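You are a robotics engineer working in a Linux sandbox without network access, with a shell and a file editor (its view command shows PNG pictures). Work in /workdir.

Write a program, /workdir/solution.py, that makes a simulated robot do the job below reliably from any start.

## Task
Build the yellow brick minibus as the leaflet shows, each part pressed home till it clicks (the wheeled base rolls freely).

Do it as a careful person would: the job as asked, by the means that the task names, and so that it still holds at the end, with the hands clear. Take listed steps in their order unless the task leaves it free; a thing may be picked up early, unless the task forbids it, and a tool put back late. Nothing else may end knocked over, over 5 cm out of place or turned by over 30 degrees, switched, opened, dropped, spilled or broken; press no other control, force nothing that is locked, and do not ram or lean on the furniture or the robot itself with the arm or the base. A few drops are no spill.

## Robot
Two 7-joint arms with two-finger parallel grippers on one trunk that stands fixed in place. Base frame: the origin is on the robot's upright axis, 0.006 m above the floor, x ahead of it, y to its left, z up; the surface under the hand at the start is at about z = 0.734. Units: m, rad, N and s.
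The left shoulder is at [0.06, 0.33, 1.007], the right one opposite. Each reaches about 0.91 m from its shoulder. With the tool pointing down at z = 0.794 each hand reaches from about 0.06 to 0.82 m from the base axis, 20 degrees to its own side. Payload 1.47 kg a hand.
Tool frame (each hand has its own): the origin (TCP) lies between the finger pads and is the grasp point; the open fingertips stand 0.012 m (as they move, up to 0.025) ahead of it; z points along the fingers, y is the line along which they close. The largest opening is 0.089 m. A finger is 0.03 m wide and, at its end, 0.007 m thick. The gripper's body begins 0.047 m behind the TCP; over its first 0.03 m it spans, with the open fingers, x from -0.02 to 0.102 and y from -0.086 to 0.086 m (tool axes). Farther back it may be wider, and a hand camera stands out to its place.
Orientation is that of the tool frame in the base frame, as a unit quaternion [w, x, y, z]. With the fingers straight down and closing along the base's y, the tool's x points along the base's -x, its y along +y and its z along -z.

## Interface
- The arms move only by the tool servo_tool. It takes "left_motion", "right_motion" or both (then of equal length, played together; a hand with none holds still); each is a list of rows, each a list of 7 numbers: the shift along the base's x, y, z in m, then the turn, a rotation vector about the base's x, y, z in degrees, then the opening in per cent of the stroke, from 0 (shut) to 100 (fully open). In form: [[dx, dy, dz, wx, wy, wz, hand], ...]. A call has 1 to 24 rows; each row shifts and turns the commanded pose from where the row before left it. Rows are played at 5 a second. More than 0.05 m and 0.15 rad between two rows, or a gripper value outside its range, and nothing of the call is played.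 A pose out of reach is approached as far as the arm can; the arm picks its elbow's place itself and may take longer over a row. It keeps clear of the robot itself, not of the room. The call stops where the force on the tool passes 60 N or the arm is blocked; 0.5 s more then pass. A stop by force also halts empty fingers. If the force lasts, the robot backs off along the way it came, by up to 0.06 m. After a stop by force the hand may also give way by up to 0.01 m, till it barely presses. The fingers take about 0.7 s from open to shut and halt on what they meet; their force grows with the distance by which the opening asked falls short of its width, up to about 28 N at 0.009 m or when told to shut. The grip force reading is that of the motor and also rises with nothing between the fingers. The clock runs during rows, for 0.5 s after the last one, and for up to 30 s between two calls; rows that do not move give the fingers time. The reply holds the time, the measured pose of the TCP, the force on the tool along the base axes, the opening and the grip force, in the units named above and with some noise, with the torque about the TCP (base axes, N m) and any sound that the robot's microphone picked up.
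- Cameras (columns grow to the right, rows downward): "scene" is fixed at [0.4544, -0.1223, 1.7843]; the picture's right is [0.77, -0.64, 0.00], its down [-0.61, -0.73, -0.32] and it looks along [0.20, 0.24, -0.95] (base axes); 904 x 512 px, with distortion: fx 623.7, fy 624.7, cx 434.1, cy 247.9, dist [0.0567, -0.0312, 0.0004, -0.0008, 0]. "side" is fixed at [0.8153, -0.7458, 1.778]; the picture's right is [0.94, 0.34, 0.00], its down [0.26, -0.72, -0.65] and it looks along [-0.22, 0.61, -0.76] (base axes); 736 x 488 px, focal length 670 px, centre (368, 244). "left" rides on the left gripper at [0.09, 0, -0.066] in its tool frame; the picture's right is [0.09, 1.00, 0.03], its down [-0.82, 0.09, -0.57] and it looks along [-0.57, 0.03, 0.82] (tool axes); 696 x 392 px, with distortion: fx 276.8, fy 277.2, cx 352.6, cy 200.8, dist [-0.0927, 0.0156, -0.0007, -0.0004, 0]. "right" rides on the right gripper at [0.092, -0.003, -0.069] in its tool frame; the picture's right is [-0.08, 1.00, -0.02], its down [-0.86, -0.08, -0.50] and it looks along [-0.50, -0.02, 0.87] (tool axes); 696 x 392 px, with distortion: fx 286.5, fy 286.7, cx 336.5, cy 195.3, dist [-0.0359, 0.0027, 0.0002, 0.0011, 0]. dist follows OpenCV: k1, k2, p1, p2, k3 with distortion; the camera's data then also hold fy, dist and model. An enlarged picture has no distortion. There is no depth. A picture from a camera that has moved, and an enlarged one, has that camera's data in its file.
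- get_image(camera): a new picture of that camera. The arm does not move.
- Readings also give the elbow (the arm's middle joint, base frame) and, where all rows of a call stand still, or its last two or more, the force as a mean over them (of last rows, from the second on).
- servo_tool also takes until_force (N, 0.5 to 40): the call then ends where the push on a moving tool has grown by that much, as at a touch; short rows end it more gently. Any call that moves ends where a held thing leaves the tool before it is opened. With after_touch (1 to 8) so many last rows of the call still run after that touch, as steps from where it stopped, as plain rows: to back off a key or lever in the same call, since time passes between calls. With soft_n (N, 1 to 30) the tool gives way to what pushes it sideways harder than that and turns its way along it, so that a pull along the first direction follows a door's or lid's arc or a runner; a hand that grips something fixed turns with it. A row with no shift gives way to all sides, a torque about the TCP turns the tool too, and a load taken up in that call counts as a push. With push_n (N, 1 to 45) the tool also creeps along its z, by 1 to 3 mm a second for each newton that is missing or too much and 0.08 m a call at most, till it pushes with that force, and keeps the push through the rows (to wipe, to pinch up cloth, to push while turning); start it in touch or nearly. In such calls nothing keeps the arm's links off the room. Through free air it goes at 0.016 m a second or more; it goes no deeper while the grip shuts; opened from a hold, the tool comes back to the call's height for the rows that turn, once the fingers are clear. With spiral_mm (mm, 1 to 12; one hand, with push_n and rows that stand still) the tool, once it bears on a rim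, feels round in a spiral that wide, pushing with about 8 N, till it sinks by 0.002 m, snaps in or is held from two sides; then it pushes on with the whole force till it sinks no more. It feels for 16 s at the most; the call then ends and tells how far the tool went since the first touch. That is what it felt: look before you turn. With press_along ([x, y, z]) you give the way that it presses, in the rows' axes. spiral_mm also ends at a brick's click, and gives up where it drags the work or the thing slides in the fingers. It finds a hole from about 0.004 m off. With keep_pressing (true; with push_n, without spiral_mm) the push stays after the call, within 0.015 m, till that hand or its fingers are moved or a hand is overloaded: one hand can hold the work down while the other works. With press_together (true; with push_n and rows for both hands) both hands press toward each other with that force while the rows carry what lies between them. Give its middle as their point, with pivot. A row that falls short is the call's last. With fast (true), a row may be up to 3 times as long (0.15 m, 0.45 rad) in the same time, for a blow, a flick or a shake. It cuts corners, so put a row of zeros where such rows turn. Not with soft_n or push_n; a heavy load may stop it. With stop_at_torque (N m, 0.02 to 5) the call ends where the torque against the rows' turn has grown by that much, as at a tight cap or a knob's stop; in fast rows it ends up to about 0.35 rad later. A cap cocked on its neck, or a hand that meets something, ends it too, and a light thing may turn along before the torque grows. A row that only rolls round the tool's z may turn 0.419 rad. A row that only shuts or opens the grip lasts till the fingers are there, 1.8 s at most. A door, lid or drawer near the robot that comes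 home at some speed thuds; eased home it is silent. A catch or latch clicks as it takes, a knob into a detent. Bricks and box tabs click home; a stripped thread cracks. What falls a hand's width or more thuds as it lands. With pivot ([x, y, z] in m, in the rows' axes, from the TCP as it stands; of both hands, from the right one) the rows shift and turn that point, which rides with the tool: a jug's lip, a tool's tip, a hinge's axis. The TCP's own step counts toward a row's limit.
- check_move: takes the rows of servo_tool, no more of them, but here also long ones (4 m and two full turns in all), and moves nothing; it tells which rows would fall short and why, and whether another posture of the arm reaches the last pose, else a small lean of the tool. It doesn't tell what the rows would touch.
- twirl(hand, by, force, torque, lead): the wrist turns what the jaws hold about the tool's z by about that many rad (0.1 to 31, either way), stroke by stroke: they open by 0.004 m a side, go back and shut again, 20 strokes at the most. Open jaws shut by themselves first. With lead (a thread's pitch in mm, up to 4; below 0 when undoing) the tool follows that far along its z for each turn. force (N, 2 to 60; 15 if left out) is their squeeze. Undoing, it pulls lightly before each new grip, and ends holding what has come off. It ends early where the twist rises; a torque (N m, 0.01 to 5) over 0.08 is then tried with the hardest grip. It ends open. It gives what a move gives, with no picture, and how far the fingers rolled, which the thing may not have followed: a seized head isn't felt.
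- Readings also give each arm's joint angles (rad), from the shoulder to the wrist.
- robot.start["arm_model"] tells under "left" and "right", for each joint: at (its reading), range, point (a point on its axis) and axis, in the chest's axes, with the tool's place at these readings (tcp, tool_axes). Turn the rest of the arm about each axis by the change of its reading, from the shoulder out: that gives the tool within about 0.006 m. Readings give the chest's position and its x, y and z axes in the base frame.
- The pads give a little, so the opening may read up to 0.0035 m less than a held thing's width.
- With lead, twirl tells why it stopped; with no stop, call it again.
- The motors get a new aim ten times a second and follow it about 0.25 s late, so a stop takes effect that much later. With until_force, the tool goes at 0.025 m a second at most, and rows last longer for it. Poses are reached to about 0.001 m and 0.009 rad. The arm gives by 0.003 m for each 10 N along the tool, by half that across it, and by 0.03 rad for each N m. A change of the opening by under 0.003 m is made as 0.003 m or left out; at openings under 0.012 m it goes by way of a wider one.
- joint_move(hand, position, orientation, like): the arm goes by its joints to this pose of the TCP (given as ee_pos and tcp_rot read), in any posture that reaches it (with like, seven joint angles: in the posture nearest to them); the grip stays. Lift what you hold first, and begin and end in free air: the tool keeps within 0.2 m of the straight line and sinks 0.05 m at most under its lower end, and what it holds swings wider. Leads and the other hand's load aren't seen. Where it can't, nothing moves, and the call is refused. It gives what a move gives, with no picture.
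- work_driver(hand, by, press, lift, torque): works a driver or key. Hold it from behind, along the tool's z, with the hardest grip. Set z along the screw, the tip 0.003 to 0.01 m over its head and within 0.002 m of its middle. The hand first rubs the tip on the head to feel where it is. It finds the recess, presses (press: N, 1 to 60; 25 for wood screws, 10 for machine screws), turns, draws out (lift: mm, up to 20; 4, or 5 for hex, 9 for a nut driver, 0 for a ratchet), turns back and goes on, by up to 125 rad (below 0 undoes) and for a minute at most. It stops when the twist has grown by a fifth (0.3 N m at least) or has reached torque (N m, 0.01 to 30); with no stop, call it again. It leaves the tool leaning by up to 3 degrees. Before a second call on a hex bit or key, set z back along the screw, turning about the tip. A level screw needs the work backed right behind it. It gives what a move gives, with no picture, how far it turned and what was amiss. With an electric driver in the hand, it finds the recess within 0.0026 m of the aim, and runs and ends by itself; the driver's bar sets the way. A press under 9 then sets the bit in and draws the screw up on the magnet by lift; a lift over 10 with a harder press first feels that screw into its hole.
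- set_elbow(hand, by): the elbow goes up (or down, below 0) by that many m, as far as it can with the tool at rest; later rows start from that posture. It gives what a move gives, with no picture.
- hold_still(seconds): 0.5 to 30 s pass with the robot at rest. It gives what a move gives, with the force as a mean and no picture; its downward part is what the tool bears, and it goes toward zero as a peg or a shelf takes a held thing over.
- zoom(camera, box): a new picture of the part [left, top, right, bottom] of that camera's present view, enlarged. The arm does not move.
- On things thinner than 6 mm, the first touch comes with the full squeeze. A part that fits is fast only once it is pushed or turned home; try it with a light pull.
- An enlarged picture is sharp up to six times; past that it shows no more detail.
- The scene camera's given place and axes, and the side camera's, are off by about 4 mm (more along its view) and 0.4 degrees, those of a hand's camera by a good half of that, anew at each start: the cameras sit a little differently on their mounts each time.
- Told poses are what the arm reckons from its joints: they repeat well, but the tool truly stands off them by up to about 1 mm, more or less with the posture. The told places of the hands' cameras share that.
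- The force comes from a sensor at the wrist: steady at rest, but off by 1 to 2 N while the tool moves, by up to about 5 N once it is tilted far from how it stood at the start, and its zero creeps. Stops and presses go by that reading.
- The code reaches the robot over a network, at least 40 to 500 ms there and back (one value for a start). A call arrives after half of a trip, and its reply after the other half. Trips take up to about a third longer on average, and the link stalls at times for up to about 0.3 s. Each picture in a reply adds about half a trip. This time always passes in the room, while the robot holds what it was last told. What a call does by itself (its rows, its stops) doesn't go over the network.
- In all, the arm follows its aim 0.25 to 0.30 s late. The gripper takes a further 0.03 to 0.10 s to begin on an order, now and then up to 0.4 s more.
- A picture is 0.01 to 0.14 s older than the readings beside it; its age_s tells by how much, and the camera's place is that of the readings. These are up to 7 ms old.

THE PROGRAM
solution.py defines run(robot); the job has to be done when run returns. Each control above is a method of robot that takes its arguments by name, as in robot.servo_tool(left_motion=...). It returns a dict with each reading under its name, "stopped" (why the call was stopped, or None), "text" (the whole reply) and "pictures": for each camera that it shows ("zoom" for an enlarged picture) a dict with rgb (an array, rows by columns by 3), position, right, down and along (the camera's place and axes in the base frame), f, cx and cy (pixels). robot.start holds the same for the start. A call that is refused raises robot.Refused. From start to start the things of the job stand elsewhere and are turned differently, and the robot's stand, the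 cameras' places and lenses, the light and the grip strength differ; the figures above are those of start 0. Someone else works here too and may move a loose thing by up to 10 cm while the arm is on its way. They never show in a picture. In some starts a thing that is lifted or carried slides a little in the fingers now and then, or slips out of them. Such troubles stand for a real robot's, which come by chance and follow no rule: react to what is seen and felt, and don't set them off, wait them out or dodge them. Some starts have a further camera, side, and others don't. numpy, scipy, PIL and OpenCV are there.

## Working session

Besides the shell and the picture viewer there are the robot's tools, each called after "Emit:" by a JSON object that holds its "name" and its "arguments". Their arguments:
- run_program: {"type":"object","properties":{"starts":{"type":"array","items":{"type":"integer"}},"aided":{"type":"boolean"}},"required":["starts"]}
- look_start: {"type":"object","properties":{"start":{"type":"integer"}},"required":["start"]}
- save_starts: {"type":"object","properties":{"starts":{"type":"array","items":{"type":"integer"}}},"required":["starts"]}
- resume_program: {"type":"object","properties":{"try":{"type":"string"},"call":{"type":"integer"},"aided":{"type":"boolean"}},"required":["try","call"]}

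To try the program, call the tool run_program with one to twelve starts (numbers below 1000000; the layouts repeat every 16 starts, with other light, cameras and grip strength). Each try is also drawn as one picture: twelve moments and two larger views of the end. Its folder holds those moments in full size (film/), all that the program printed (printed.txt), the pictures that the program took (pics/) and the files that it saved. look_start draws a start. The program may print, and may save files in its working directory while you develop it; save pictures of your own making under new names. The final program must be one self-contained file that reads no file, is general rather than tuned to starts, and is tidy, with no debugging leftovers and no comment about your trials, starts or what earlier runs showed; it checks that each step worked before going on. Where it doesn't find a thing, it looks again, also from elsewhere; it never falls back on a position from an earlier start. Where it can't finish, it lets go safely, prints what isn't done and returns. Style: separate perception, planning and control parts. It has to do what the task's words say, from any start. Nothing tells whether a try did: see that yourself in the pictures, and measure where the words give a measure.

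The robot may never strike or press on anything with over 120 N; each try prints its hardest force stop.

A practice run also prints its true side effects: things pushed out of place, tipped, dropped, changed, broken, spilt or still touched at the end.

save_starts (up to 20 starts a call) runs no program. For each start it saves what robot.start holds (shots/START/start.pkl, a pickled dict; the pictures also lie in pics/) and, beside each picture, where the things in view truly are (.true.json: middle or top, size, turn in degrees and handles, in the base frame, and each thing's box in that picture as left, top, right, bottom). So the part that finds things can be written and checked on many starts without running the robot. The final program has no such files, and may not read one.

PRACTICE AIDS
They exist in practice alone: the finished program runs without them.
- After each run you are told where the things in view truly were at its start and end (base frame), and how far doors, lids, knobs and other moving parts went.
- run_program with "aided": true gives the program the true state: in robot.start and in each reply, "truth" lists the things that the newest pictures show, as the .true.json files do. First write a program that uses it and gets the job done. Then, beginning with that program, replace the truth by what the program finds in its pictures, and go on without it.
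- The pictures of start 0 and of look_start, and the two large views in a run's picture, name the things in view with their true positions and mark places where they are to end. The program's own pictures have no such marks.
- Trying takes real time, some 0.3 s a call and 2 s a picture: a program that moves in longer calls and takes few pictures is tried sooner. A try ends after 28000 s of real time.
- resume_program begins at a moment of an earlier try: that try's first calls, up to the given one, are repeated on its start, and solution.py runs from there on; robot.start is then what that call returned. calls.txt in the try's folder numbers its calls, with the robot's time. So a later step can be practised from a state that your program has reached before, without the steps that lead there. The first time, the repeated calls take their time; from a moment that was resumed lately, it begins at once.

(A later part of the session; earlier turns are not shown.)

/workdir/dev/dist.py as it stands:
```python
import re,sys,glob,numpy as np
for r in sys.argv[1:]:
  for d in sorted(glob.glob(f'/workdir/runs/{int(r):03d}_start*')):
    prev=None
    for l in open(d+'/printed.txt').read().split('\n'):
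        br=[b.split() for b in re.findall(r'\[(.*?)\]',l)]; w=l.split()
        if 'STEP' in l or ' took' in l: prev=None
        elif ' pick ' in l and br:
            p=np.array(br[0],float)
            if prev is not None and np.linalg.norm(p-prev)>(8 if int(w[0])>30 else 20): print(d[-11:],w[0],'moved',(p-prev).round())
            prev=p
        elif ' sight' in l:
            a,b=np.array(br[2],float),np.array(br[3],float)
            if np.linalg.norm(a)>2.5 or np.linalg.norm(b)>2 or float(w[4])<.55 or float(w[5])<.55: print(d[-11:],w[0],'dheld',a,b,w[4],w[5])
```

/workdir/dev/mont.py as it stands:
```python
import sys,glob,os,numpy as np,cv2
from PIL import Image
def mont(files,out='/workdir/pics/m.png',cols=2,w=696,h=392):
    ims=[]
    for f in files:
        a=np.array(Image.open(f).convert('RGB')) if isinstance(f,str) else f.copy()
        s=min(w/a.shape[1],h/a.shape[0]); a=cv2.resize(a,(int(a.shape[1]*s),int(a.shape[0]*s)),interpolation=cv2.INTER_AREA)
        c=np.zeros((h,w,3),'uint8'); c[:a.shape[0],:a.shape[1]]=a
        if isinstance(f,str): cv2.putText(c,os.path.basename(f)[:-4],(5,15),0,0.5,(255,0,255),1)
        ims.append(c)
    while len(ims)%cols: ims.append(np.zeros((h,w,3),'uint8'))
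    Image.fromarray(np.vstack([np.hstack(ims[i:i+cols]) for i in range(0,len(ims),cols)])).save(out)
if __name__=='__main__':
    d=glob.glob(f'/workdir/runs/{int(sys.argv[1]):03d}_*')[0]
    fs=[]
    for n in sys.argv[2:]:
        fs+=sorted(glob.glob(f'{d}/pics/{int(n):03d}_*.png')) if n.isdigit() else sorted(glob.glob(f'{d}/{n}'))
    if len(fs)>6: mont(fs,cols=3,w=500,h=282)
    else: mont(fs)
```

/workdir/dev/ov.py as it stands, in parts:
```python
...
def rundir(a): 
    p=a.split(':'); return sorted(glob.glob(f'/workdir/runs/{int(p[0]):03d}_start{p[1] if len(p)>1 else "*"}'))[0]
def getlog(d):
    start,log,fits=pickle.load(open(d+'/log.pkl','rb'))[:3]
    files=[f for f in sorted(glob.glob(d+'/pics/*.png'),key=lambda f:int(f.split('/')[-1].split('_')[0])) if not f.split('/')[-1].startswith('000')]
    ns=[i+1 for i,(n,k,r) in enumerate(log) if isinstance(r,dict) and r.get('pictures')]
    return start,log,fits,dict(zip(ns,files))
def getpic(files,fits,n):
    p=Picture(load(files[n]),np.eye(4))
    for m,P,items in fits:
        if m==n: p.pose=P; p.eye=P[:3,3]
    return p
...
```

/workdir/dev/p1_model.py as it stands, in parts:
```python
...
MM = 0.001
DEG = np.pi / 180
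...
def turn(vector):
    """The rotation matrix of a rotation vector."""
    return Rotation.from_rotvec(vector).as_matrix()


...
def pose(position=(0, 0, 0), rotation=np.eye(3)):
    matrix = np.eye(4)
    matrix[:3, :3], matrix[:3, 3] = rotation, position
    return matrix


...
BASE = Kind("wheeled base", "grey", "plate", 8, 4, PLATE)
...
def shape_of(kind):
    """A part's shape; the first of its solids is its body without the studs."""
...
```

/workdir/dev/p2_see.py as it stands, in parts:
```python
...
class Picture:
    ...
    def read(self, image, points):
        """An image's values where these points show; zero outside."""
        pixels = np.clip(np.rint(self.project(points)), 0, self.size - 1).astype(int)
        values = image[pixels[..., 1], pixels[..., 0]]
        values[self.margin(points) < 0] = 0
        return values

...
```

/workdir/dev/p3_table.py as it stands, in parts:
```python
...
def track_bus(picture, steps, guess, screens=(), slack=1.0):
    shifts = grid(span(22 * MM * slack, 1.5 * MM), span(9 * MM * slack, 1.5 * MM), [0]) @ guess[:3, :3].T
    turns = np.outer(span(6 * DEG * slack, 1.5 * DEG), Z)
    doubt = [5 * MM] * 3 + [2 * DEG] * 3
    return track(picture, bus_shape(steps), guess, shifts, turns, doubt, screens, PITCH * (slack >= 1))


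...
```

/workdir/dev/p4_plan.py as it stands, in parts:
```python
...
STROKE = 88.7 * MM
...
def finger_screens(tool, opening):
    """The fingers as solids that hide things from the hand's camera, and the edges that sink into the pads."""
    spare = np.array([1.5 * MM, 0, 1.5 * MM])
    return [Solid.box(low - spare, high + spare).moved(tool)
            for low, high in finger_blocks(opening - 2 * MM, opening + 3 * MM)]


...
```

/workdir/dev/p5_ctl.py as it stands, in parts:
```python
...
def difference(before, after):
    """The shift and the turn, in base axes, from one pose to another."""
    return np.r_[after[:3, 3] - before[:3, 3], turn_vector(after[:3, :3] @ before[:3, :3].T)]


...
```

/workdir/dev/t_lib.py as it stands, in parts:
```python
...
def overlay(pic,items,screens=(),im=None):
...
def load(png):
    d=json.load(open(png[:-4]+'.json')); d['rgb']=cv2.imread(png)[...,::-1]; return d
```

View /workdir/pics/m.png

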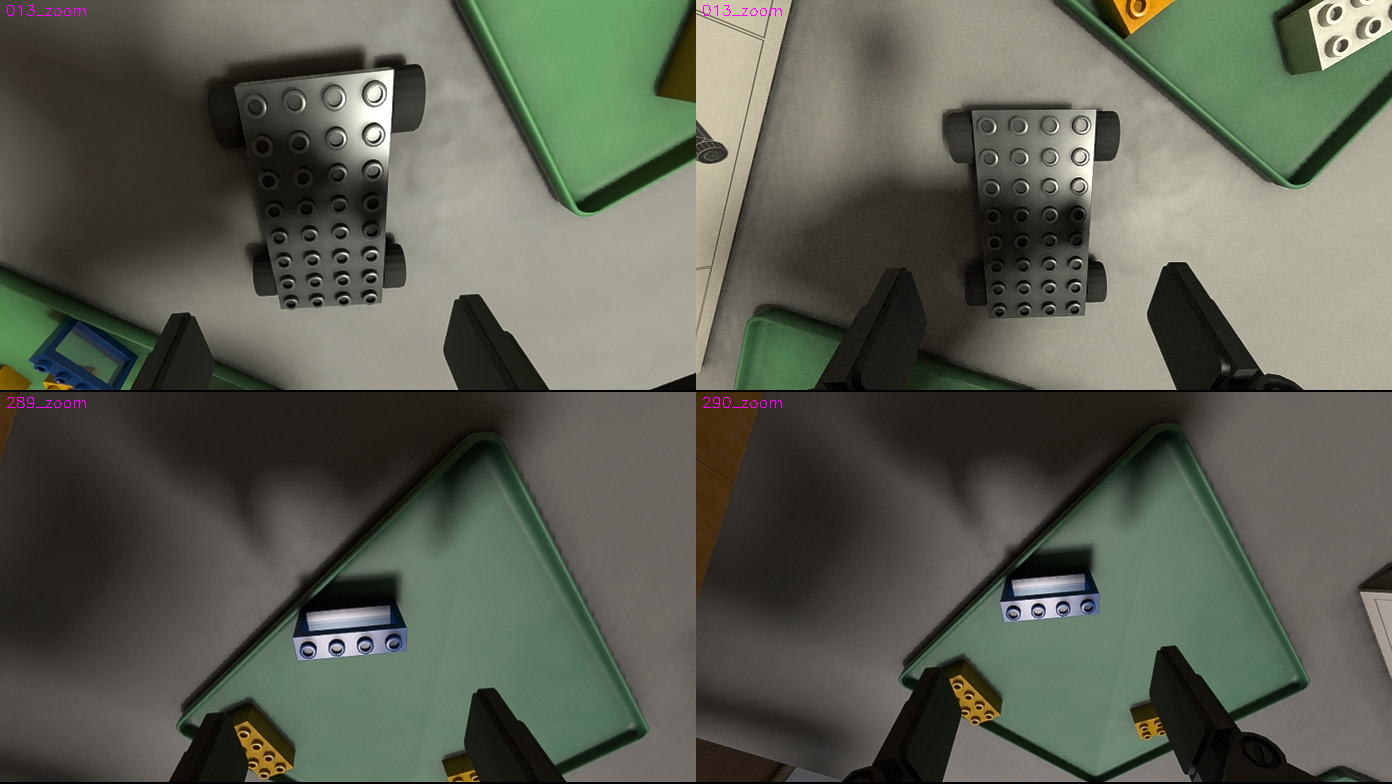

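```bash
cd /workdir/dev; cat > t7.py <<'E'
from ov import *
d=rundir('22:33'); start,log,fits,files=getlog(d)
for i in (27,28,29):
    n,k,r=log[i]; print(i+1,n,np.sum(k.get('left_motion',0),0).round(3) if n=='servo_tool' else '',r.get('stopped'),r['left_ee_pos'],r['left_joint angles'],r['text'][:300] if i==29 else '')
d=rundir('22:32'); start,log,fits,files=getlog(d)
bus=pose([.4241,.0003,.7601],turn(Z*90*DEG)); out=[]
for n in files:
    if n>21:
        r=log[n-1][2]; side=log[n-1][1]['camera']; w,x,y,z=r[side+'_tcp_rot']; tool=pose(r[side+'_ee_pos'],Rotation.from_quat([x,y,z,w]).as_matrix())
        p=getpic(files,fits,n); pl,q=track_bus(p,(),bus,finger_screens(tool,STROKE))
        r0=log[n-2][2]
        print(n,side,round(q,2),(difference(bus,pl)/([MM]*3+[DEG]*3)).round(2),r['pictures']['zoom'].get('age_s'),(np.array(r[side+'_ee_pos'])-r0[side+'_ee_pos'])*1000, r[side+'_joint angles'])
        if side=='right': out.append(overlay(p,[(shape_of(BASE),pl,'')]))
mont(out,cols=3,w=580,h=327)
E
python3 t7.py
```

```text
28 servo_tool [  -0.032    0.028    0.02   -29.373   -6.021   75.016 1792.897] None [0.4156, 0.027, 0.8567] [0.215, 0.009, 0.592, 2.67, 0.482, -0.112, -0.396] Traceback (most recent call last):
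  File "/workdir/dev/t7.py", line 4, in <module>
    n,k,r=log[i]; print(i+1,n,np.sum(k.get('left_motion',0),0).round(3) if n=='servo_tool' else '',r.get('stopped'),r['left_ee_pos'],r['left_joint angles'],r['text'][:300] if i==29 else '')
                                                                                                                    ~^^^^^^^^^^^^^^^
KeyError: 'left_ee_pos'
```

```bash
cd /workdir/dev; sed -i 's/for i in (27,28,29)/for i in (25,27,29)/' t7.py; python3 t7.py; python3 -c "
import pickle
s=pickle.load(open('/workdir/runs/022_start33/log.pkl','rb'))[0]
print(s['arm_model']['left'])"
```

```text
26 servo_tool [  -0.001    0.001   -0.02    -0.057    0.09   -75.14  1226.719] None [0.4484, -0.0009, 0.8374] [0.234, 0.339, 0.497, 2.053, -0.229, 0.799, -1.148] 
28 servo_tool [  -0.032    0.028    0.02   -29.373   -6.021   75.016 1792.897] None [0.4156, 0.027, 0.8567] [0.215, 0.009, 0.592, 2.67, 0.482, -0.112, -0.396] 
30 servo_tool [   0.033   -0.028   -0.019    1.854   30.016   75.067 1792.897] None [0.4162, 0.0272, 0.8564] [0.241, 0.007, 0.538, 2.677, 0.353, -0.106, -0.272] time_s: 81.5
left_ee_pos: [0.4162, 0.0272, 0.8564]
left_tcp_rot: [0.101, 0.905, -0.324, 0.258]
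left_force: [-0.4, 0.3, -0.1]
left_wrist_torque: [-0.08, -0.05, -0.02]
left_grip_width: 0.084
left_gripper_force: 0.1
left_joint angles: [0.241, 0.007, 0.538, 2.677, 0.353, -0.106, -0.272]
left_elbow: [0.0
{'at': [0.88959, -0.71052, -0.49602, 2.19283, -0.31643, 1.59453, -2.64976], 'range': [[-3.05433, 3.05433], [-2.02458, 2.05949], [-3.05433, 3.05433], [-0.05236, 3.15905], [-3.05433, 3.05433], [-1.65806, 3.10669], [-3.05433, 3.05433]], 'point': [[0.06, 0.33, 0.0], [0.06, 0.33, 0.0], [-0.0603, 0.4784, 0.2221], [-0.0189, 0.467, 0.2522], [0.2926, 0.3272, 0.3342], [0.2926, 0.3272, 0.3342], [0.3597, 0.2913, 0.2373]], 'axis': [[0.0, 0.0, -1.0], [0.7768, 0.6298, 0.0], [0.4107, -0.5066, -0.7581], [0.456, 0.8341, -0.3104], [-0.881, 0.4725, -0.0244], [0.4726, 0.8813, 0.0008], [-0.001, -0.0003, 1.0]], 'slides': [False, False, False, False, False, False, False], 'tcp': [0.3599, 0.2914, 0.0875], 'tool_axes': [[-1.0, 0.0004, -0.001], [0.0004, 1.0, 0.0003], [0.001, 0.0003, -1.0]]}Traceback (most recent call last):
  File "/workdir/dev/t7.py", line 9, in <module>
    r=log[n-1][2]; side=log[n-1][1]['camera']; w,x,y,z=r[side+'_tcp_rot']; tool=pose(r[side+'_ee_pos'],Rotation.from_quat([x,y,z,w]).as_matrix())
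                                                       ~^^^^^^^^^^^^^^^^^
KeyError: 'left_tcp_rot'
```

```bash
cd /workdir/dev; cat >> t_lib.py <<'E'
def toolat(log,n,side):
    r=next(r for _,_,r in log[n-1::-1] if isinstance(r,dict) and side+'_tcp_rot' in r); w,x,y,z=r[side+'_tcp_rot']
    return pose(r[side+'_ee_pos'],Rotation.from_quat([x,y,z,w]).as_matrix()), r[side+'_grip_width']
U=np.array([MM]*3+[DEG]*3)
E
cat > t7.py <<'E'
from ov import *
d=rundir('22:33'); start,log,fits,files=getlog(d)
print(log[29][2]['text'][-500:])
d=rundir('22:32'); start,log,fits,files=getlog(d)
bus=pose([.4241,.0003,.7601],turn(Z*90*DEG)); out=[]
for n in files:
    if n>21:
        r=log[n-1][2]; side=log[n-1][1]['camera']; tool,_=toolat(log,n,side)
        p=getpic(files,fits,n); pl,q=track_bus(p,(),bus,finger_screens(tool,STROKE))
        r0=log[n-2][2]
        print(n,side,round(q,2),(difference(bus,pl)/U).round(2),r['pictures']['zoom'].get('age_s'), r0[side+'_joint angles'])
        if side=='right': out.append(overlay(p,[(shape_of(BASE),pl,'')]))
mont(out,cols=3,w=580,h=327)
E
python3 t7.py
```

```text
003 m and 0.07 rad)
right_ee_pos: [0.3213, -0.456, 1.0195]
right_tcp_rot: [0.0, 0.975, -0.223, 0.0]
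right_force: [-0.2, -0.1, 0.2]
right_wrist_torque: [0.01, -0.03, -0.02]
right_grip_width: 0.0889
right_gripper_force: 0.1
right_joint angles: [-0.426, -0.654, -0.017, 2.463, -0.012, 1.335, 0.012]
right_elbow: [-0.0649, -0.2741, 1.2709]
left joints allow a turn about the tool's z of: [4.189, -3.316]
chest position: [0.0001, 0.0, 1.007]
chest axes: [[1.0, 0.0, 0.0], [0.0, 1.0, 0.0], [0.0, 0.0, 1.0]]
25 left 0.72 [ 0.39 -0.08 -0.63  0.1  -0.01 -0.06] 0.037 [0.387, 0.243, 0.361, 2.119, -0.119, 0.799, 0.082]
27 left 0.74 [ 0.43 -0.94 -0.13  0.22 -0.55 -0.16] 0.021 [0.232, 0.305, 0.524, 2.126, -0.225, 0.764, -1.141]
29 left 0.71 [1.39 1.82 0.05 0.24 0.23 0.11] 0.026 [0.22, 0.01, 0.728, 2.651, 1.044, -0.133, -0.864]
31 left 0.74 [ 0.27  0.87 -0.37 -0.16  0.02 -0.01] 0.025 [1.913, 0.833, -1.342, 2.059, 0.951, 1.091, 0.672]
33 left 0.75 [ 0.59  0.36 -0.74  0.05  0.06 -0.02] 0.032 [1.454, 0.82, -1.037, 1.627, 0.71, 1.457, -0.148]
37 right 0.71 [ 1.74  2.34 -4.04  0.2  -0.19 -0.05] 0.049 [0.188, 0.267, 0.572, 2.114, -0.202, 0.813, 0.145]
39 right 0.69 [ 2.52  0.64 -3.73  0.08 -0.32 -0.04] 0.04 [0.377, 0.276, 0.372, 2.136, -0.143, 0.75, 1.414]
41 right 0.73 [ 3.19  3.82 -2.33  0.41  0.04  0.05] 0.048 [0.272, -0.002, 0.271, 2.676, -0.901, -0.134, 0.733]
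43 right 0.69 [-0.06  2.04 -3.8   0.04 -0.15 -0.04] 0.03 [-0.442, 0.833, 1.346, 2.063, -0.949, 1.089, -0.667]
45 right 0.41 [ 3.2   5.86 -0.36  0.86 -0.64 -1.21] 0.03 [0.028, 0.815, 1.028, 1.628, -0.709, 1.457, 0.15]
```

View /workdir/pics/m.png

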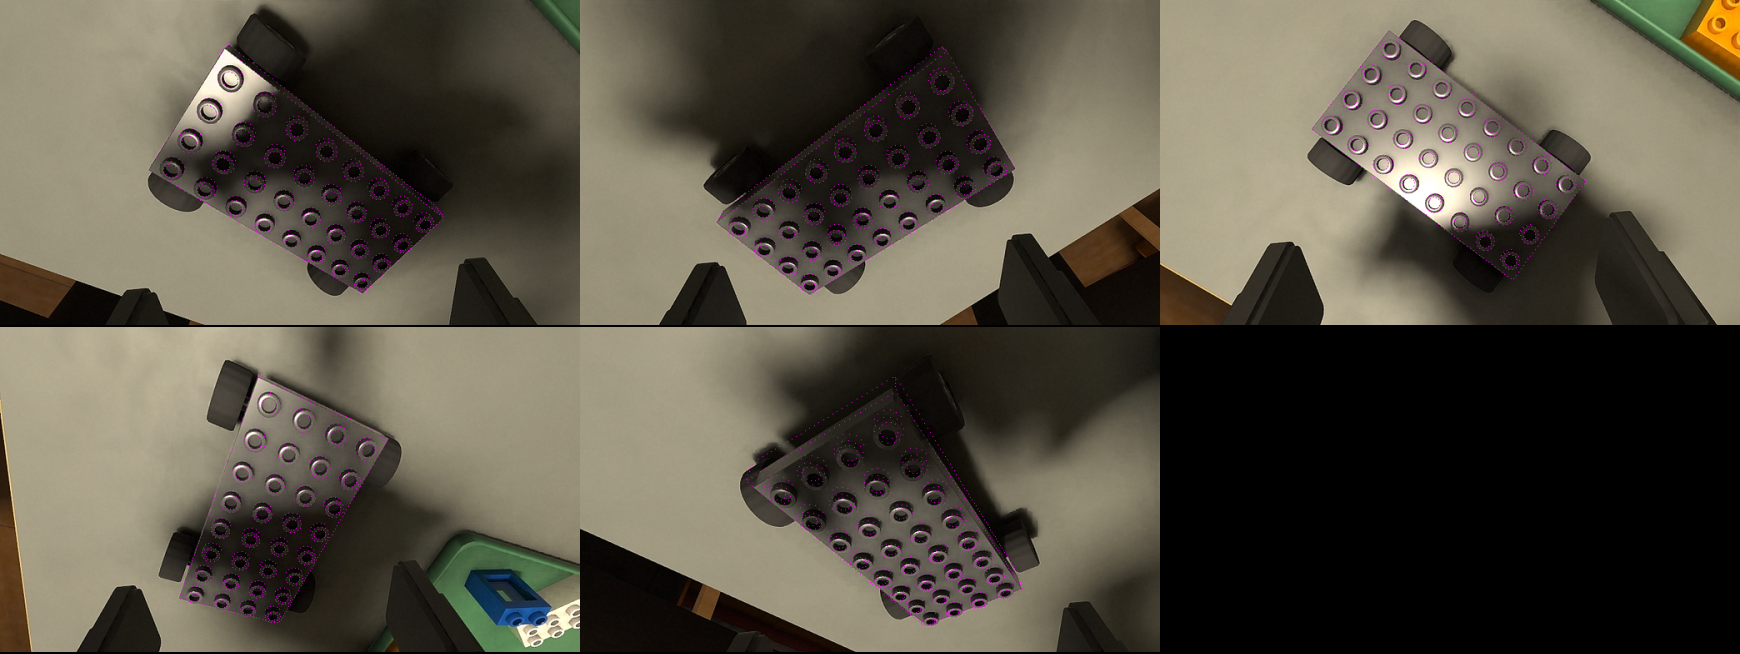

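```bash
cd /workdir/dev; python3 - <<'E'
import pickle
L=pickle.load(open('/workdir/runs/022_start33/log.pkl','rb'))[1]
t=L[29][2]['text']; print(t[t.index('left_elbow'):t.index('right_ee')]); print([k for k in L[29][2].keys()])
import glob
for d in sorted(glob.glob('/workdir/runs/02[012]_*')):
    L=pickle.load(open(d+'/log.pkl','rb'))[1]
    for i,(n,k,r) in enumerate(L):
        if isinstance(r,dict):
            for l in r['text'].split('\n'):
                if 'short' in l or 'reach' in l: print(d[-7:],i+1,l[:200])
E
sed -n '/249.*STEP 5/,/SETBACK/p' ../runs/022_start34/printed.txt | head -42 | cut -c1-210
```

```text
left_elbow: [0.0989, 0.293, 1.2998]
left hand out of reach, approached as far as the arm can: row 2 (row 2: the arm can't take that pose from this posture; short by 0.003 m and 0.07 rad)

['stopped', 'text', 'time_s', 'left_ee_pos', 'left_tcp_rot', 'left_force', 'left_wrist_torque', 'left_grip_width', 'left_gripper_force', 'left_joint angles', 'left_elbow', 'left hand out of reach, approached as far as the arm can', 'right_ee_pos', 'right_tcp_rot', 'right_force', 'right_wrist_torque', 'right_grip_width', 'right_gripper_force', 'right_joint angles', 'right_elbow', "left joints allow a turn about the tool's z of", 'chest position', 'chest axes', 'pictures']
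start25 337 left hand out of reach, approached as far as the arm can: row 6 (row 6: the arm would meet the other arm; short by 0.005 m and 0.017 rad)
start28 282 left hand out of reach, approached as far as the arm can: row 6 (row 6: the arm would meet the other arm; short by 0.014 m and 0.035 rad)
start33 30 left hand out of reach, approached as far as the arm can: row 2 (row 2: the arm can't take that pose from this posture; short by 0.003 m and 0.07 rad)
249   397 STEP 5 right side window
249   397   pick left cost 2.7 direct True w 16 open 34 at [687.1 312.5 768.3] h25.4 t0.0 grasp [ 0.   0.  12.8] h0.0 t0.0
252   402   detect ['yellow br 0.74', 'small win 0.84']
252   402   pick left cost 2.7 direct True w 16 open 34 at [686.9 312.9 768.3] h25.5 t0.0 grasp [ 0.   0.  12.8] h0.0 t0.0
256   410   took w 15.7 err [ 0.37  0.23 -0.24][-0.   -0.   -0.38] F [-0.1  0.   0.2]
259   416   sight q 0.65 0.72 off [-1.76 -0.48 57.7 ][-0.1 -0.5 -0. ] dheld [-1.15 -0.36  0.  ][ 0.2  0.3 -0.3] bus [447.5  51.6 772.7] h-90.3 t0.1 F [-0.2  0.   0. ]
262   421   sight q 0.65 0.70 off [0.83 0.49 8.06][ 0.4  0.1 -0. ] dheld [ 0.65  0.02 -0.  ][0.2 0.2 0.2] bus [447.5  51.8 772.4] h-90.2 t0.1 F [0.2 0.1 0.2]
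264   423   sight q 0.72 0.69 off [-0.02  0.09  3.07][ 0.1 -0.1  0.1] dheld [-0.32  0.3   0.  ][-0.3  0.2 -0.1] bus [447.4  51.3 772.5] h-90.2 t0.2 F [ 0.  -0.1 -0.2]
264   423   PRESS 14
265   424      press [-1.4  0.9 -4.   0.2  0.2  0. ] [ 0.  -0.1  0.   0.   0.   0. ] [ 0.5   0.    6.5   0.06 -0.02 -0.01]
266   425      press [-1.1  1.1 -4.   0.2  0.2 -0. ] [ 0.1 -0.6  0.   0.1 -0.1 -0. ] [-1.4   0.   14.3   0.15  0.03  0.03]
267   427      press [ 2.6 -2.6  8.  -0.2 -0.5  0. ] [ 0.  -0.8  0.1 -0.2 -0.1 -0. ] [-0.4   0.    0.5   0.   -0.03  0.  ]
268   427   sight q 0.64 0.69 off [-0.13  0.04  3.  ][ 0.1 -0.5  0.3] dheld [-0.32  0.07  0.  ][-0.1  0.1 -0.2] bus [447.4  50.6 772.7] h-90.2 t0.2 F [-0.4  0.   0.5]
272   431   SEATED q 0.74 0.73 [1.49 0.28 3.72][-0.1  0.1 -0.4] bus [447.3  50.3 772.6] h-90.3 t0.2
275   439   PRESS 24
276   440      press [-1.4  1.  -4.   0.1  0.2 -0. ] [-0.9  0.7 -0.2 -0.1 -0.3 -0. ] [ 0.2  -0.1   6.2   0.03 -0.02  0.  ]
277   441      press [-0.6  0.5 -4.   0.2  0.4  0. ] [-0.4  0.2 -0.4 -0.2 -0.1 -0. ] [-0.6   0.   12.9   0.04  0.03  0.  ]
278   442      press [-1.3  0.8 -4.   0.3  0.3  0. ] [-0.1 -0.4 -0.4  0.   0.   0. ] [-1.    0.1  19.9   0.05  0.04 -0.01]
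279   443      press [-1.2  0.9 -2.5  0.1  0.1 -0. ] [-0.2 -0.4 -0.4  0.1 -0.   0. ] [-0.5   0.   23.    0.09  0.04  0.01]
280   444      press [ 4.4 -3.6 14.1 -0.7 -1.   0. ] [-0.6 -0.4  0.  -0.1  0.  -0. ] [ 0.3   0.1   0.6  -0.04  0.02 -0.02]
283   447   SEATED q 0.82 0.75 [1.8  0.08 3.5 ][0.2 0.3 0.5] bus [447.7  49.6 772.8] h-90.3 t0.1
286   452   PRESS 24
287   453      press [-1.4  1.  -4.   0.1  0.2 -0. ] [-0.5 -0.3 -0.3  0.3 -0.   0. ] [-0.3  -0.1   6.1   0.04  0.01  0.01]
288   454      press [-1.1  1.2 -4.  -0.1  0.2  0. ] [-0.4  0.2 -0.4  0.   0.1 -0.1] [-0.5   0.1  12.8   0.04  0.01  0.01]
289   455      press [-1.3  0.9 -4.   0.2  0.1  0.1] [ 0.1  0.1 -0.5 -0.1  0.  -0.1] [-0.8  -0.1  19.1   0.08  0.03  0.  ]
290   456      press [-1.4  0.6 -2.9  0.2  0.2  0.1] [-0.1 -0.2 -0.5 -0.1 -0.1 -0.1] [-1.    0.   24.3   0.08  0.03  0.01]
291   457      press [ 5.1 -3.9 14.4 -0.6 -0.8 -0.3] [-0.3 -0.4 -0.2  0.  -0.  -0.2] [-0.3   0.    2.2   0.01  0.01  0.  ]
294   460   SEATED q 0.83 0.75 [1.76 0.13 3.58][0.2 0.4 0.5] bus [447.8  49.4 772.8] h-90.3 t0.1
297   465   PRESS 24
298   466      press [-1.4  1.  -4.   0.1  0.2 -0. ] [-0.5  0.2 -0.2  0.3 -0.   0. ] [ 0.5  -0.1   6.1   0.05  0.01  0.  ]
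299   467      press [-0.8  0.8 -4.  -0.1  0.2 -0. ] [-0.3 -0.1 -0.3  0.1 -0.   0. ] [-0.5   0.   13.2   0.07  0.03  0.  ]
300   468      press [-1.4  1.1 -4.   0.1  0.2 -0. ] [ 0.   0.2 -0.4 -0.  -0.2 -0.1] [-0.9   0.   19.8   0.08  0.06 -0.01]
301   469      press [-1.2  0.5 -2.5  0.1  0.3  0.1] [-0.2  0.1 -0.4 -0.2  0.2 -0.1] [-0.5  -0.1  22.8   0.09  0.04 -0.01]
302   470      press [ 4.5 -3.3 14.1 -0.5 -0.7 -0.2] [-0.6  0.8  0.3 -0.2  0.5 -0. ] [ 0.2   0.    0.8   0.    0.03 -0.01]
305   473   SEATED q 0.84 0.75 [1.75 0.08 3.51][0.2 0.4 0.5] bus [447.6  49.9 772.7] h-90.3 t0.1
308   479   PRESS 24
309   480      press [-1.3  1.  -4.   0.1  0.2  0. ] [-1.  -0.1  0.2 -0.1  0.2  0. ] [ 1.   -0.2   6.1   0.02  0.02 -0.01]
310   481      press [-0.2  1.  -4.   0.2  0.1 -0. ] [ 0.1  0.4 -0.1  0.1 -0.  -0.1] [-0.2  -0.3  13.1   0.07  0.08  0.  ]
311   482      press [-1.5  0.6 -4.   0.1  0.2  0.1] [ 0.2  0.1 -0.2  0.1 -0.1 -0. ] [-1.    0.   20.    0.09  0.09  0.  ]
312   482      press [-1.4  0.5 -2.4  0.1  0.2 -0. ] [ 0.   0.  -0.2  0.1 -0.2 -0. ] [-0.3  -0.1  22.7   0.09  0.05  0.  ]
313   484      press [ 4.4 -3.1 14.2 -0.4 -1.  -0.1] [-0.7  0.9  0.2  0.2 -0.   0. ] [ 0.3  -0.1   0.5   0.01  0.02  0.  ]
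314   485 SETBACK the small window does not go home
```

```bash
cd /workdir/dev; python3 ov.py 22:34 259 262 264 272; sed -n '/360.*STEP 6/,/SETBACK/p' ../runs/022_start46/printed.txt | grep -v '  press' | cut -c1-170
```

```text
360   617 STEP 6 left side window
360   617   pick left cost 3.3 direct True w 16 open 34 at [593.5 387.2 762. ] h40.9 t0.0 grasp [ 0.   0.  27.8] h0.0 t0.0
364   624   detect ['small win 0.68']
364   624   pick left cost 3.3 direct True w 16 open 34 at [592.  388.5 761.3] h39.8 t0.0 grasp [ 0.   0.  27.8] h0.0 t0.0
368   633   took w 15.6 err [-0.1  -0.19 -0.11][ 0.18  0.19 -0.04] F [ 0.  -0.1  0.1]
371   641   sight q 0.63 0.71 off [ 0.71  2.29 57.96][ 0.5 -0.1  0.3] dheld [-0.18 -0.3   0.  ][-0.2  0.5 -0.1] bus [456.5  28.4 765.9] h90.1 t0.1 F [ 0.   0.1 -0.1]
375   646   sight q 0.59 0.67 off [0.91 0.11 7.26][-0.  -1.   0.4] dheld [-0.31 -0.13  0.  ][ 0.1 -0.9 -0.1] bus [456.4  28.3 766. ] h90.1 t0.1 F [ 0.1 -0.2 -0.1]
377   648   sight q 0.59 0.68 off [-0.27 -0.57  3.14][-0.2 -0.2 -0.5] dheld [-0.12 -0.32  0.01][0.4 0.1 0.4] bus [456.5  27.7 765.8] h90.1 t0.1 F [0.1 0.1 0.7]
377   648   PRESS 14
381   652   sight q 0.56 0.68 off [ 0.24 -0.29  2.75][ 0.3 -0.7 -0.3] dheld [-0.28  0.47  0.01][-0.5 -0.2 -0.2] bus [456.4  29.1 765.9] h90.1 t0.1 F [0.2 0.2 0.1]
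385   657   SEATED q 0.68 0.71 [-2.29 -0.37  3.89][0.1 0.1 0.3] bus [456.3  29.  766.1] h90.1 t0.1
388   665   PRESS 24
396   673   SEATED q 0.32 0.73 [-1.01  0.14  2.6 ][-0.9 -0.  -0.6] bus [456.6  28.5 766.3] h90.1 t0.2
396   673 SETBACK the small window is not on its studs
```

View /workdir/pics/m.png

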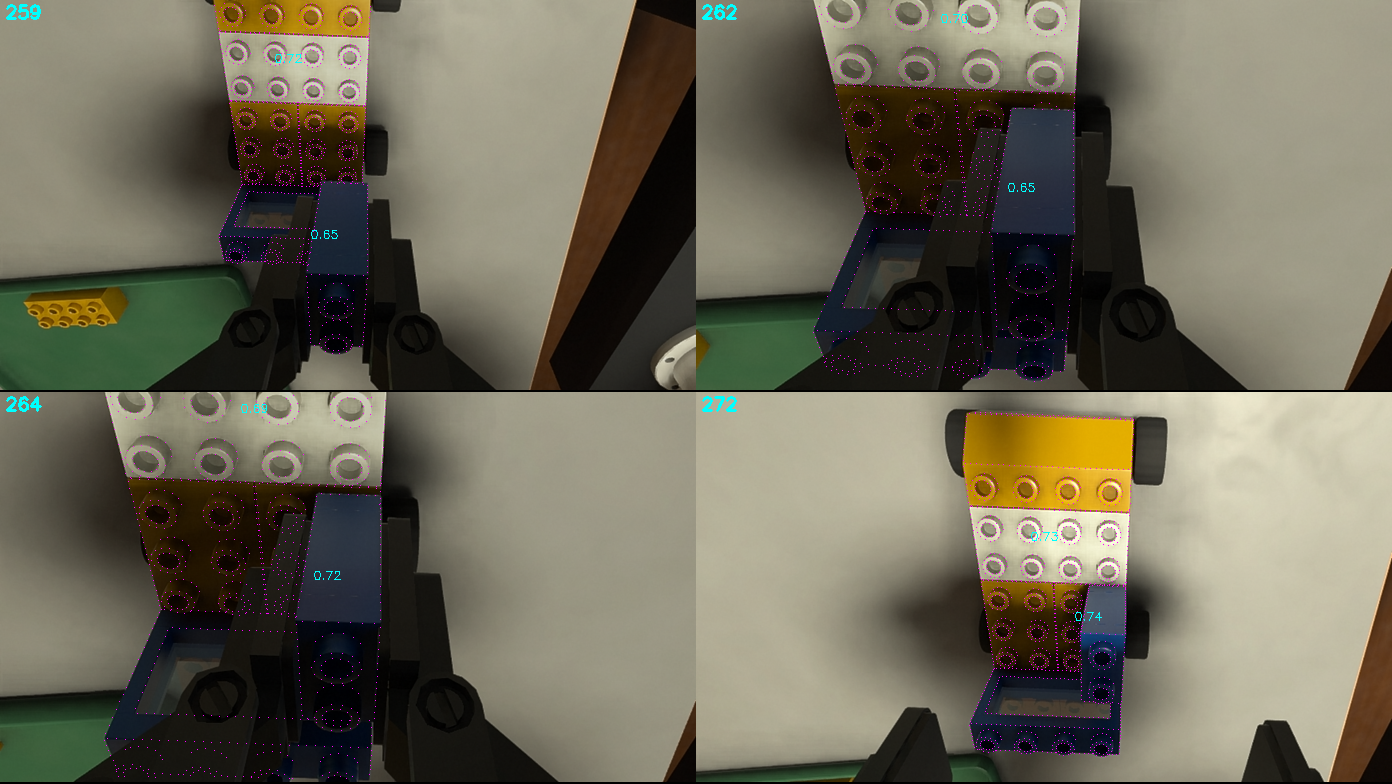

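```bash
cd /workdir/dev; cat > t7.py <<'E'
from ov import *
out=[]
for a,n in (('22:46',385),('22:46',396)):
    start,log,fits,files=getlog(rundir(a)); out.append(files[n])
mont(out)
E
python3 t7.py; sed -n '/388 .*PRESS/,/SETBACK/p' ../runs/022_start46/printed.txt | cut -c1-170;  sed -n '/ 53 .*STEP 0/,/took/p' ../runs/022_start35/printed.txt | cut -c1-170; sed -n '/124 .*STEP 3/,/SETB/p' ../runs/022_start46/printed.txt | grep pick | cut -c1-170; python3 dist.py 22 2>&1 | grep moved; grep -h ' pick ' ../runs/022_start43/printed.txt | cut -c1-120 | grep -n '\[69\|\[68'
```

```text
388   665   PRESS 24
389   666      press [-1.3  1.1 -4.   0.1  0.2 -0. ] [ 0.  -0.2 -0.1 -0.3 -0.1 -0.1] [-0.2  -0.1   7.2   0.03  0.04 -0.01]
390   666      press [-1.4  1.2 -4.   0.4  0.3  0.1] [ 0.2  0.3 -0.2 -0.3 -0.  -0.1] [-0.3   0.1  12.8   0.02  0.03  0.01]
391   668      press [-1.5  0.9 -4.   0.4  0.2  0.1] [-0.1  0.  -0.4  0.1 -0.2 -0.1] [ 0.8   0.2  18.1   0.02 -0.04  0.  ]
392   668      press [-0.7  1.  -3.5  0.1  0.3  0.1] [-0.1 -0.4 -0.4  0.1 -0.3 -0.1] [-0.1   0.1  23.4   0.05 -0.    0.01]
393   670      press [ 4.8 -4.7 15.1 -0.9 -1.3 -0.4] [-0.3 -0.5  0.  -0.1 -0.2 -0.1] [ 0.    0.2   0.8  -0.03 -0.01 -0.01]
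396   673   SEATED q 0.32 0.73 [-1.01  0.14  2.6 ][-0.9 -0.  -0.6] bus [456.6  28.5 766.3] h90.1 t0.2
396   673 SETBACK the small window is not on its studs
 53   120 STEP 0 right floor brick
 53   120   pick right cost 0.6 direct True w 64 open 82 at [ 626.8 -138.7  761.6] h88.4 t0.0 grasp [ 0.   0.  16.9] h-90.0 t0.0
 55   134   detect ['yellow br 0.77', 'orange ro 0.75', 'white bri 0.41']
 55   134   pick right cost 0.6 direct True w 64 open 82 at [ 626.6 -139.4  762.5] h88.2 t0.0 grasp [ 0.   0.  16.9] h-90.0 t0.0
 59   143 SETBACK the fingers did not get hold of the yellow brick
 68   147   detect ['yellow br 0.72', 'yellow br 0.72', 'yellow br 0.72', 'yellow br 0.71', 'white bri 0.70', 'wide wind 0.70', 'yellow sl 0.72', 'white bri 0.67', 'wide 
 68   147 STEP 0 right floor brick
 68   147   pick right cost 0.6 direct True w 64 open 82 at [ 652.7 -202.5  761.5] h90.7 t0.0 grasp [ 0.   0.  16.9] h-90.0 t0.0
 70   160   detect ['yellow br 0.83', 'yellow br 0.77', 'orange ro 0.75', 'small win 0.69', 'white bri 0.34']
 70   160   pick right cost 0.6 direct True w 64 open 82 at [ 652.5 -203.1  762.1] h90.6 t0.0 grasp [ 0.   0.  16.9] h-90.0 t0.0
 74   169   took w 63.6 err [ 0.38 -0.05 -0.58][ 0.46 -0.23  0.21] F [-0.2 -0.3  0. ]
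124   232   pick right cost 9.0 direct False w 64 open 82 at [ 720.1 -213.3  751.3] h91.2 t0.0 grasp [ 0.   3.3 16.9] h-90.0 t14.0
128   240   pick right cost 8.9 direct False w 64 open 82 at [ 720.9 -212.5  752.8] h91.3 t0.0 grasp [ 0.   3.3 16.9] h-90.0 t14.0
138   262   pick right cost 8.1 direct False w 64 open 82 at [ 479.9 -271.2  748.6] h98.0 t0.0 grasp [ 0.   0.  13.9] h-90.0 t0.0
140   264   pick right cost 8.1 direct False w 64 open 82 at [ 480.  -271.6  748.7] h97.9 t0.0 grasp [ 0.   0.  13.9] h-90.0 t0.0
150   282   pick right cost 8.1 direct False w 64 open 82 at [ 480.2 -271.5  748.7] h98.4 t0.0 grasp [ 0.   0.  13.9] h-90.0 t0.0
153   285   pick right cost 8.1 direct False w 64 open 82 at [ 479.  -263.1  748.7] h97.1 t0.0 grasp [ 0.   0.  13.9] h-90.0 t0.0
19:311   592   pick left cost 2.4 direct True w 64 open 82 at [692.  506.  751.6] h172.5 t0.0 grasp [ 0.   0.  22.8] h-90.0
20:315   602   pick left cost 2.5 direct True w 64 open 82 at [693.6 504.3 750.7] h172.3 t0.0 grasp [ 0.   0.  22.8] h-90.0
24:373   716   pick left cost 8.4 direct True w 64 open 74 at [682.1 455.7 745.6] h77.8 t0.0 grasp [ 0.   7.  23.9] h-90.0 
25:377   726   pick left cost 8.7 direct False w 32 open 50 at [682.  455.3 745.3] h77.8 t0.0 grasp [ 0.   0.  18.5] h0.0 t
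26:379   732   pick left cost 8.3 direct True w 64 open 68 at [682.  455.2 745.6] h77.8 t0.0 grasp [ 0.   7.  23.9] h-90.0 
27:381   738   pick left cost 8.7 direct False w 32 open 50 at [681.8 454.9 745.5] h77.8 t0.0 grasp [ 0.   0.  18.5] h0.0 t
28:383   744   pick left cost 7.7 direct True w 64 open 74 at [682.2 455.5 745.8] h77.8 t0.0 grasp [ 0.   7.  23.9] h-90.0 
29:385   751   pick left cost 8.5 direct True w 64 open 82 at [682.1 455.5 745.6] h77.8 t0.0 grasp [ 0.   7.  23.9] h-90.0 
```

View /workdir/pics/m.png

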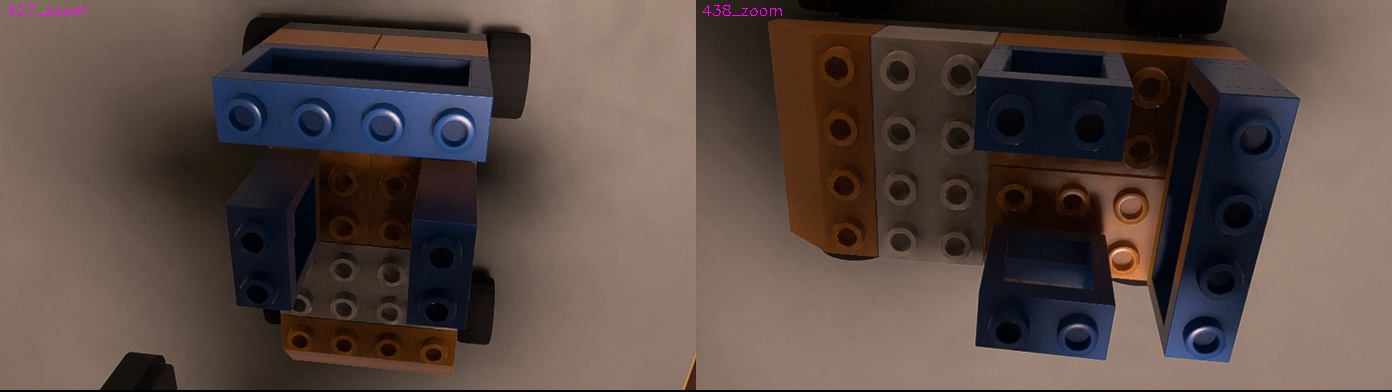

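```bash
cd /workdir; f=$(ls shots/*/pics/*scene.true.json | head -1); python3 -c "
import json,sys
T=json.load(open('$f')); T=T if isinstance(T,list) else list(T.values())[0]
print([t for t in T if 'one-by-two' in t['name']][0])"; ls shots | wc -l
python3 - <<'E'
import re,glob
for d in sorted(glob.glob('/workdir/runs/02[12]_*')):
    s=open(d+'/printed.txt').read()
    for m in re.finditer(r'STEP [56].*?(?=STEP|$)',s,re.S):
        L=m[0].split('\n'); o=''
        for i,l in enumerate(L):
            b=re.findall(r'\[(.*?)\]',l)
            if ' pick ' in l: o=' '.join(b[1].split())+' '+l[l.rindex(']'):]
            if 'PRESS 14' in l: b=re.findall(r'\[(.*?)\]',L[i-1]); o+=' T('+' '.join(b[0].split())+')'
            if 'click' in l: o+=' C sink '+re.findall(r'\[(.*?)\]',L[i+1])[1].split()[2]
            if 'SEATED' in l: o+=' S('+' '.join(b[0].split())+')'; break
        if 'T(' in o: print(d[-7:],o)
E
```

```text
16
start21 0. 0. 27.8 ] h0.0 t0.0 T(0.4 -0.04 2.75) C sink -3. S(0.32 -0.11 -0.01)
start21 0. 0. 27.8 ] h0.0 t0.0 T(-0.75 0.53 4.12) T(0.07 0.04 2.93) C sink -3.3 S(0.71 -0.03 0.41)
start25 0. 0. 12.8 ] h180.0 t0.0 T(-0.25 0.08 2.6) C sink -2.8 S(0.78 0.16 0.58)
start25 0. 0. 27.8 ] h180.0 t0.0 T(0.29 -0.15 2.68) C sink -2.6 S(-0.52 0.08 0.76)
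start26 0. 0. 12.8 ] h0.0 t0.0 T(-0.24 0.16 2.74) C sink -3. S(0.67 0.09 0.3)
start26 0. 0. 27.8 ] h0.0 t0.0 T(0.63 0.19 2.45) C sink -2.5 S(0.06 0.04 0.33)
start28 0. 0. 27.8 ] h180.0 t0.0 T(-0.25 0.06 1.4) C sink -1.3 S(-0.35 -0.26 0.63)
start28 4.5 -0. 15.7 ] h180.0 t14.0 T(1.27 -0.1 2.) C sink -2.8 S(0.83 -0.11 0.58)
start34 0. 0. 12.8 ] h0.0 t0.0 T(-0.02 0.09 3.07) S(1.49 0.28 3.72)
start35 0. 0. 12.8 ] h180.0 t0.0 T(-0.54 0.07 2.49) C sink -3.1 S(0.68 0.15 0.51)
start35 0. 0. 12.8 ] h180.0 t0.0 T(0.51 0. 3.52) C sink -3.7 S(0.08 -0.04 0.04)
start39 0. 0. 12.8 ] h180.0 t0.0 T(0.18 0.01 3.24) C sink -2.8 S(0.86 -0.03 0.68)
start39 0. 0. 27.8 ] h0.0 t0.0 T(-0.3 0.13 3.35) C sink -2.9 S(-0.56 0.08 0.77)
start43 0. 0. 12.8 ] h0.0 t0.0 T(0.91 -0.42 3.95) T(-0.19 0.01 2.87) C sink -2.9 S(0.82 -0.04 0.64)
start43 0. 0. 27.8 ] h0.0 t0.0 T(-0.55 -0.24 3.37) C sink -2.8 S(0.25 -0.14 0.22)
start46 0. 0. 12.8 ] h0.0 t0.0 T(-0.9 -0.14 1.75) C sink -3. S(0.55 0.12 0.49)
start46 0. 0. 27.8 ] h0.0 t0.0 T(-0.27 -0.57 3.14) S(-2.29 -0.37 3.89)Traceback (most recent call last):
  File "<string>", line 4, in <module>
    print([t for t in T if 'one-by-two' in t['name']][0])
                      ^
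TypeError: 'float' object is not iterable
```

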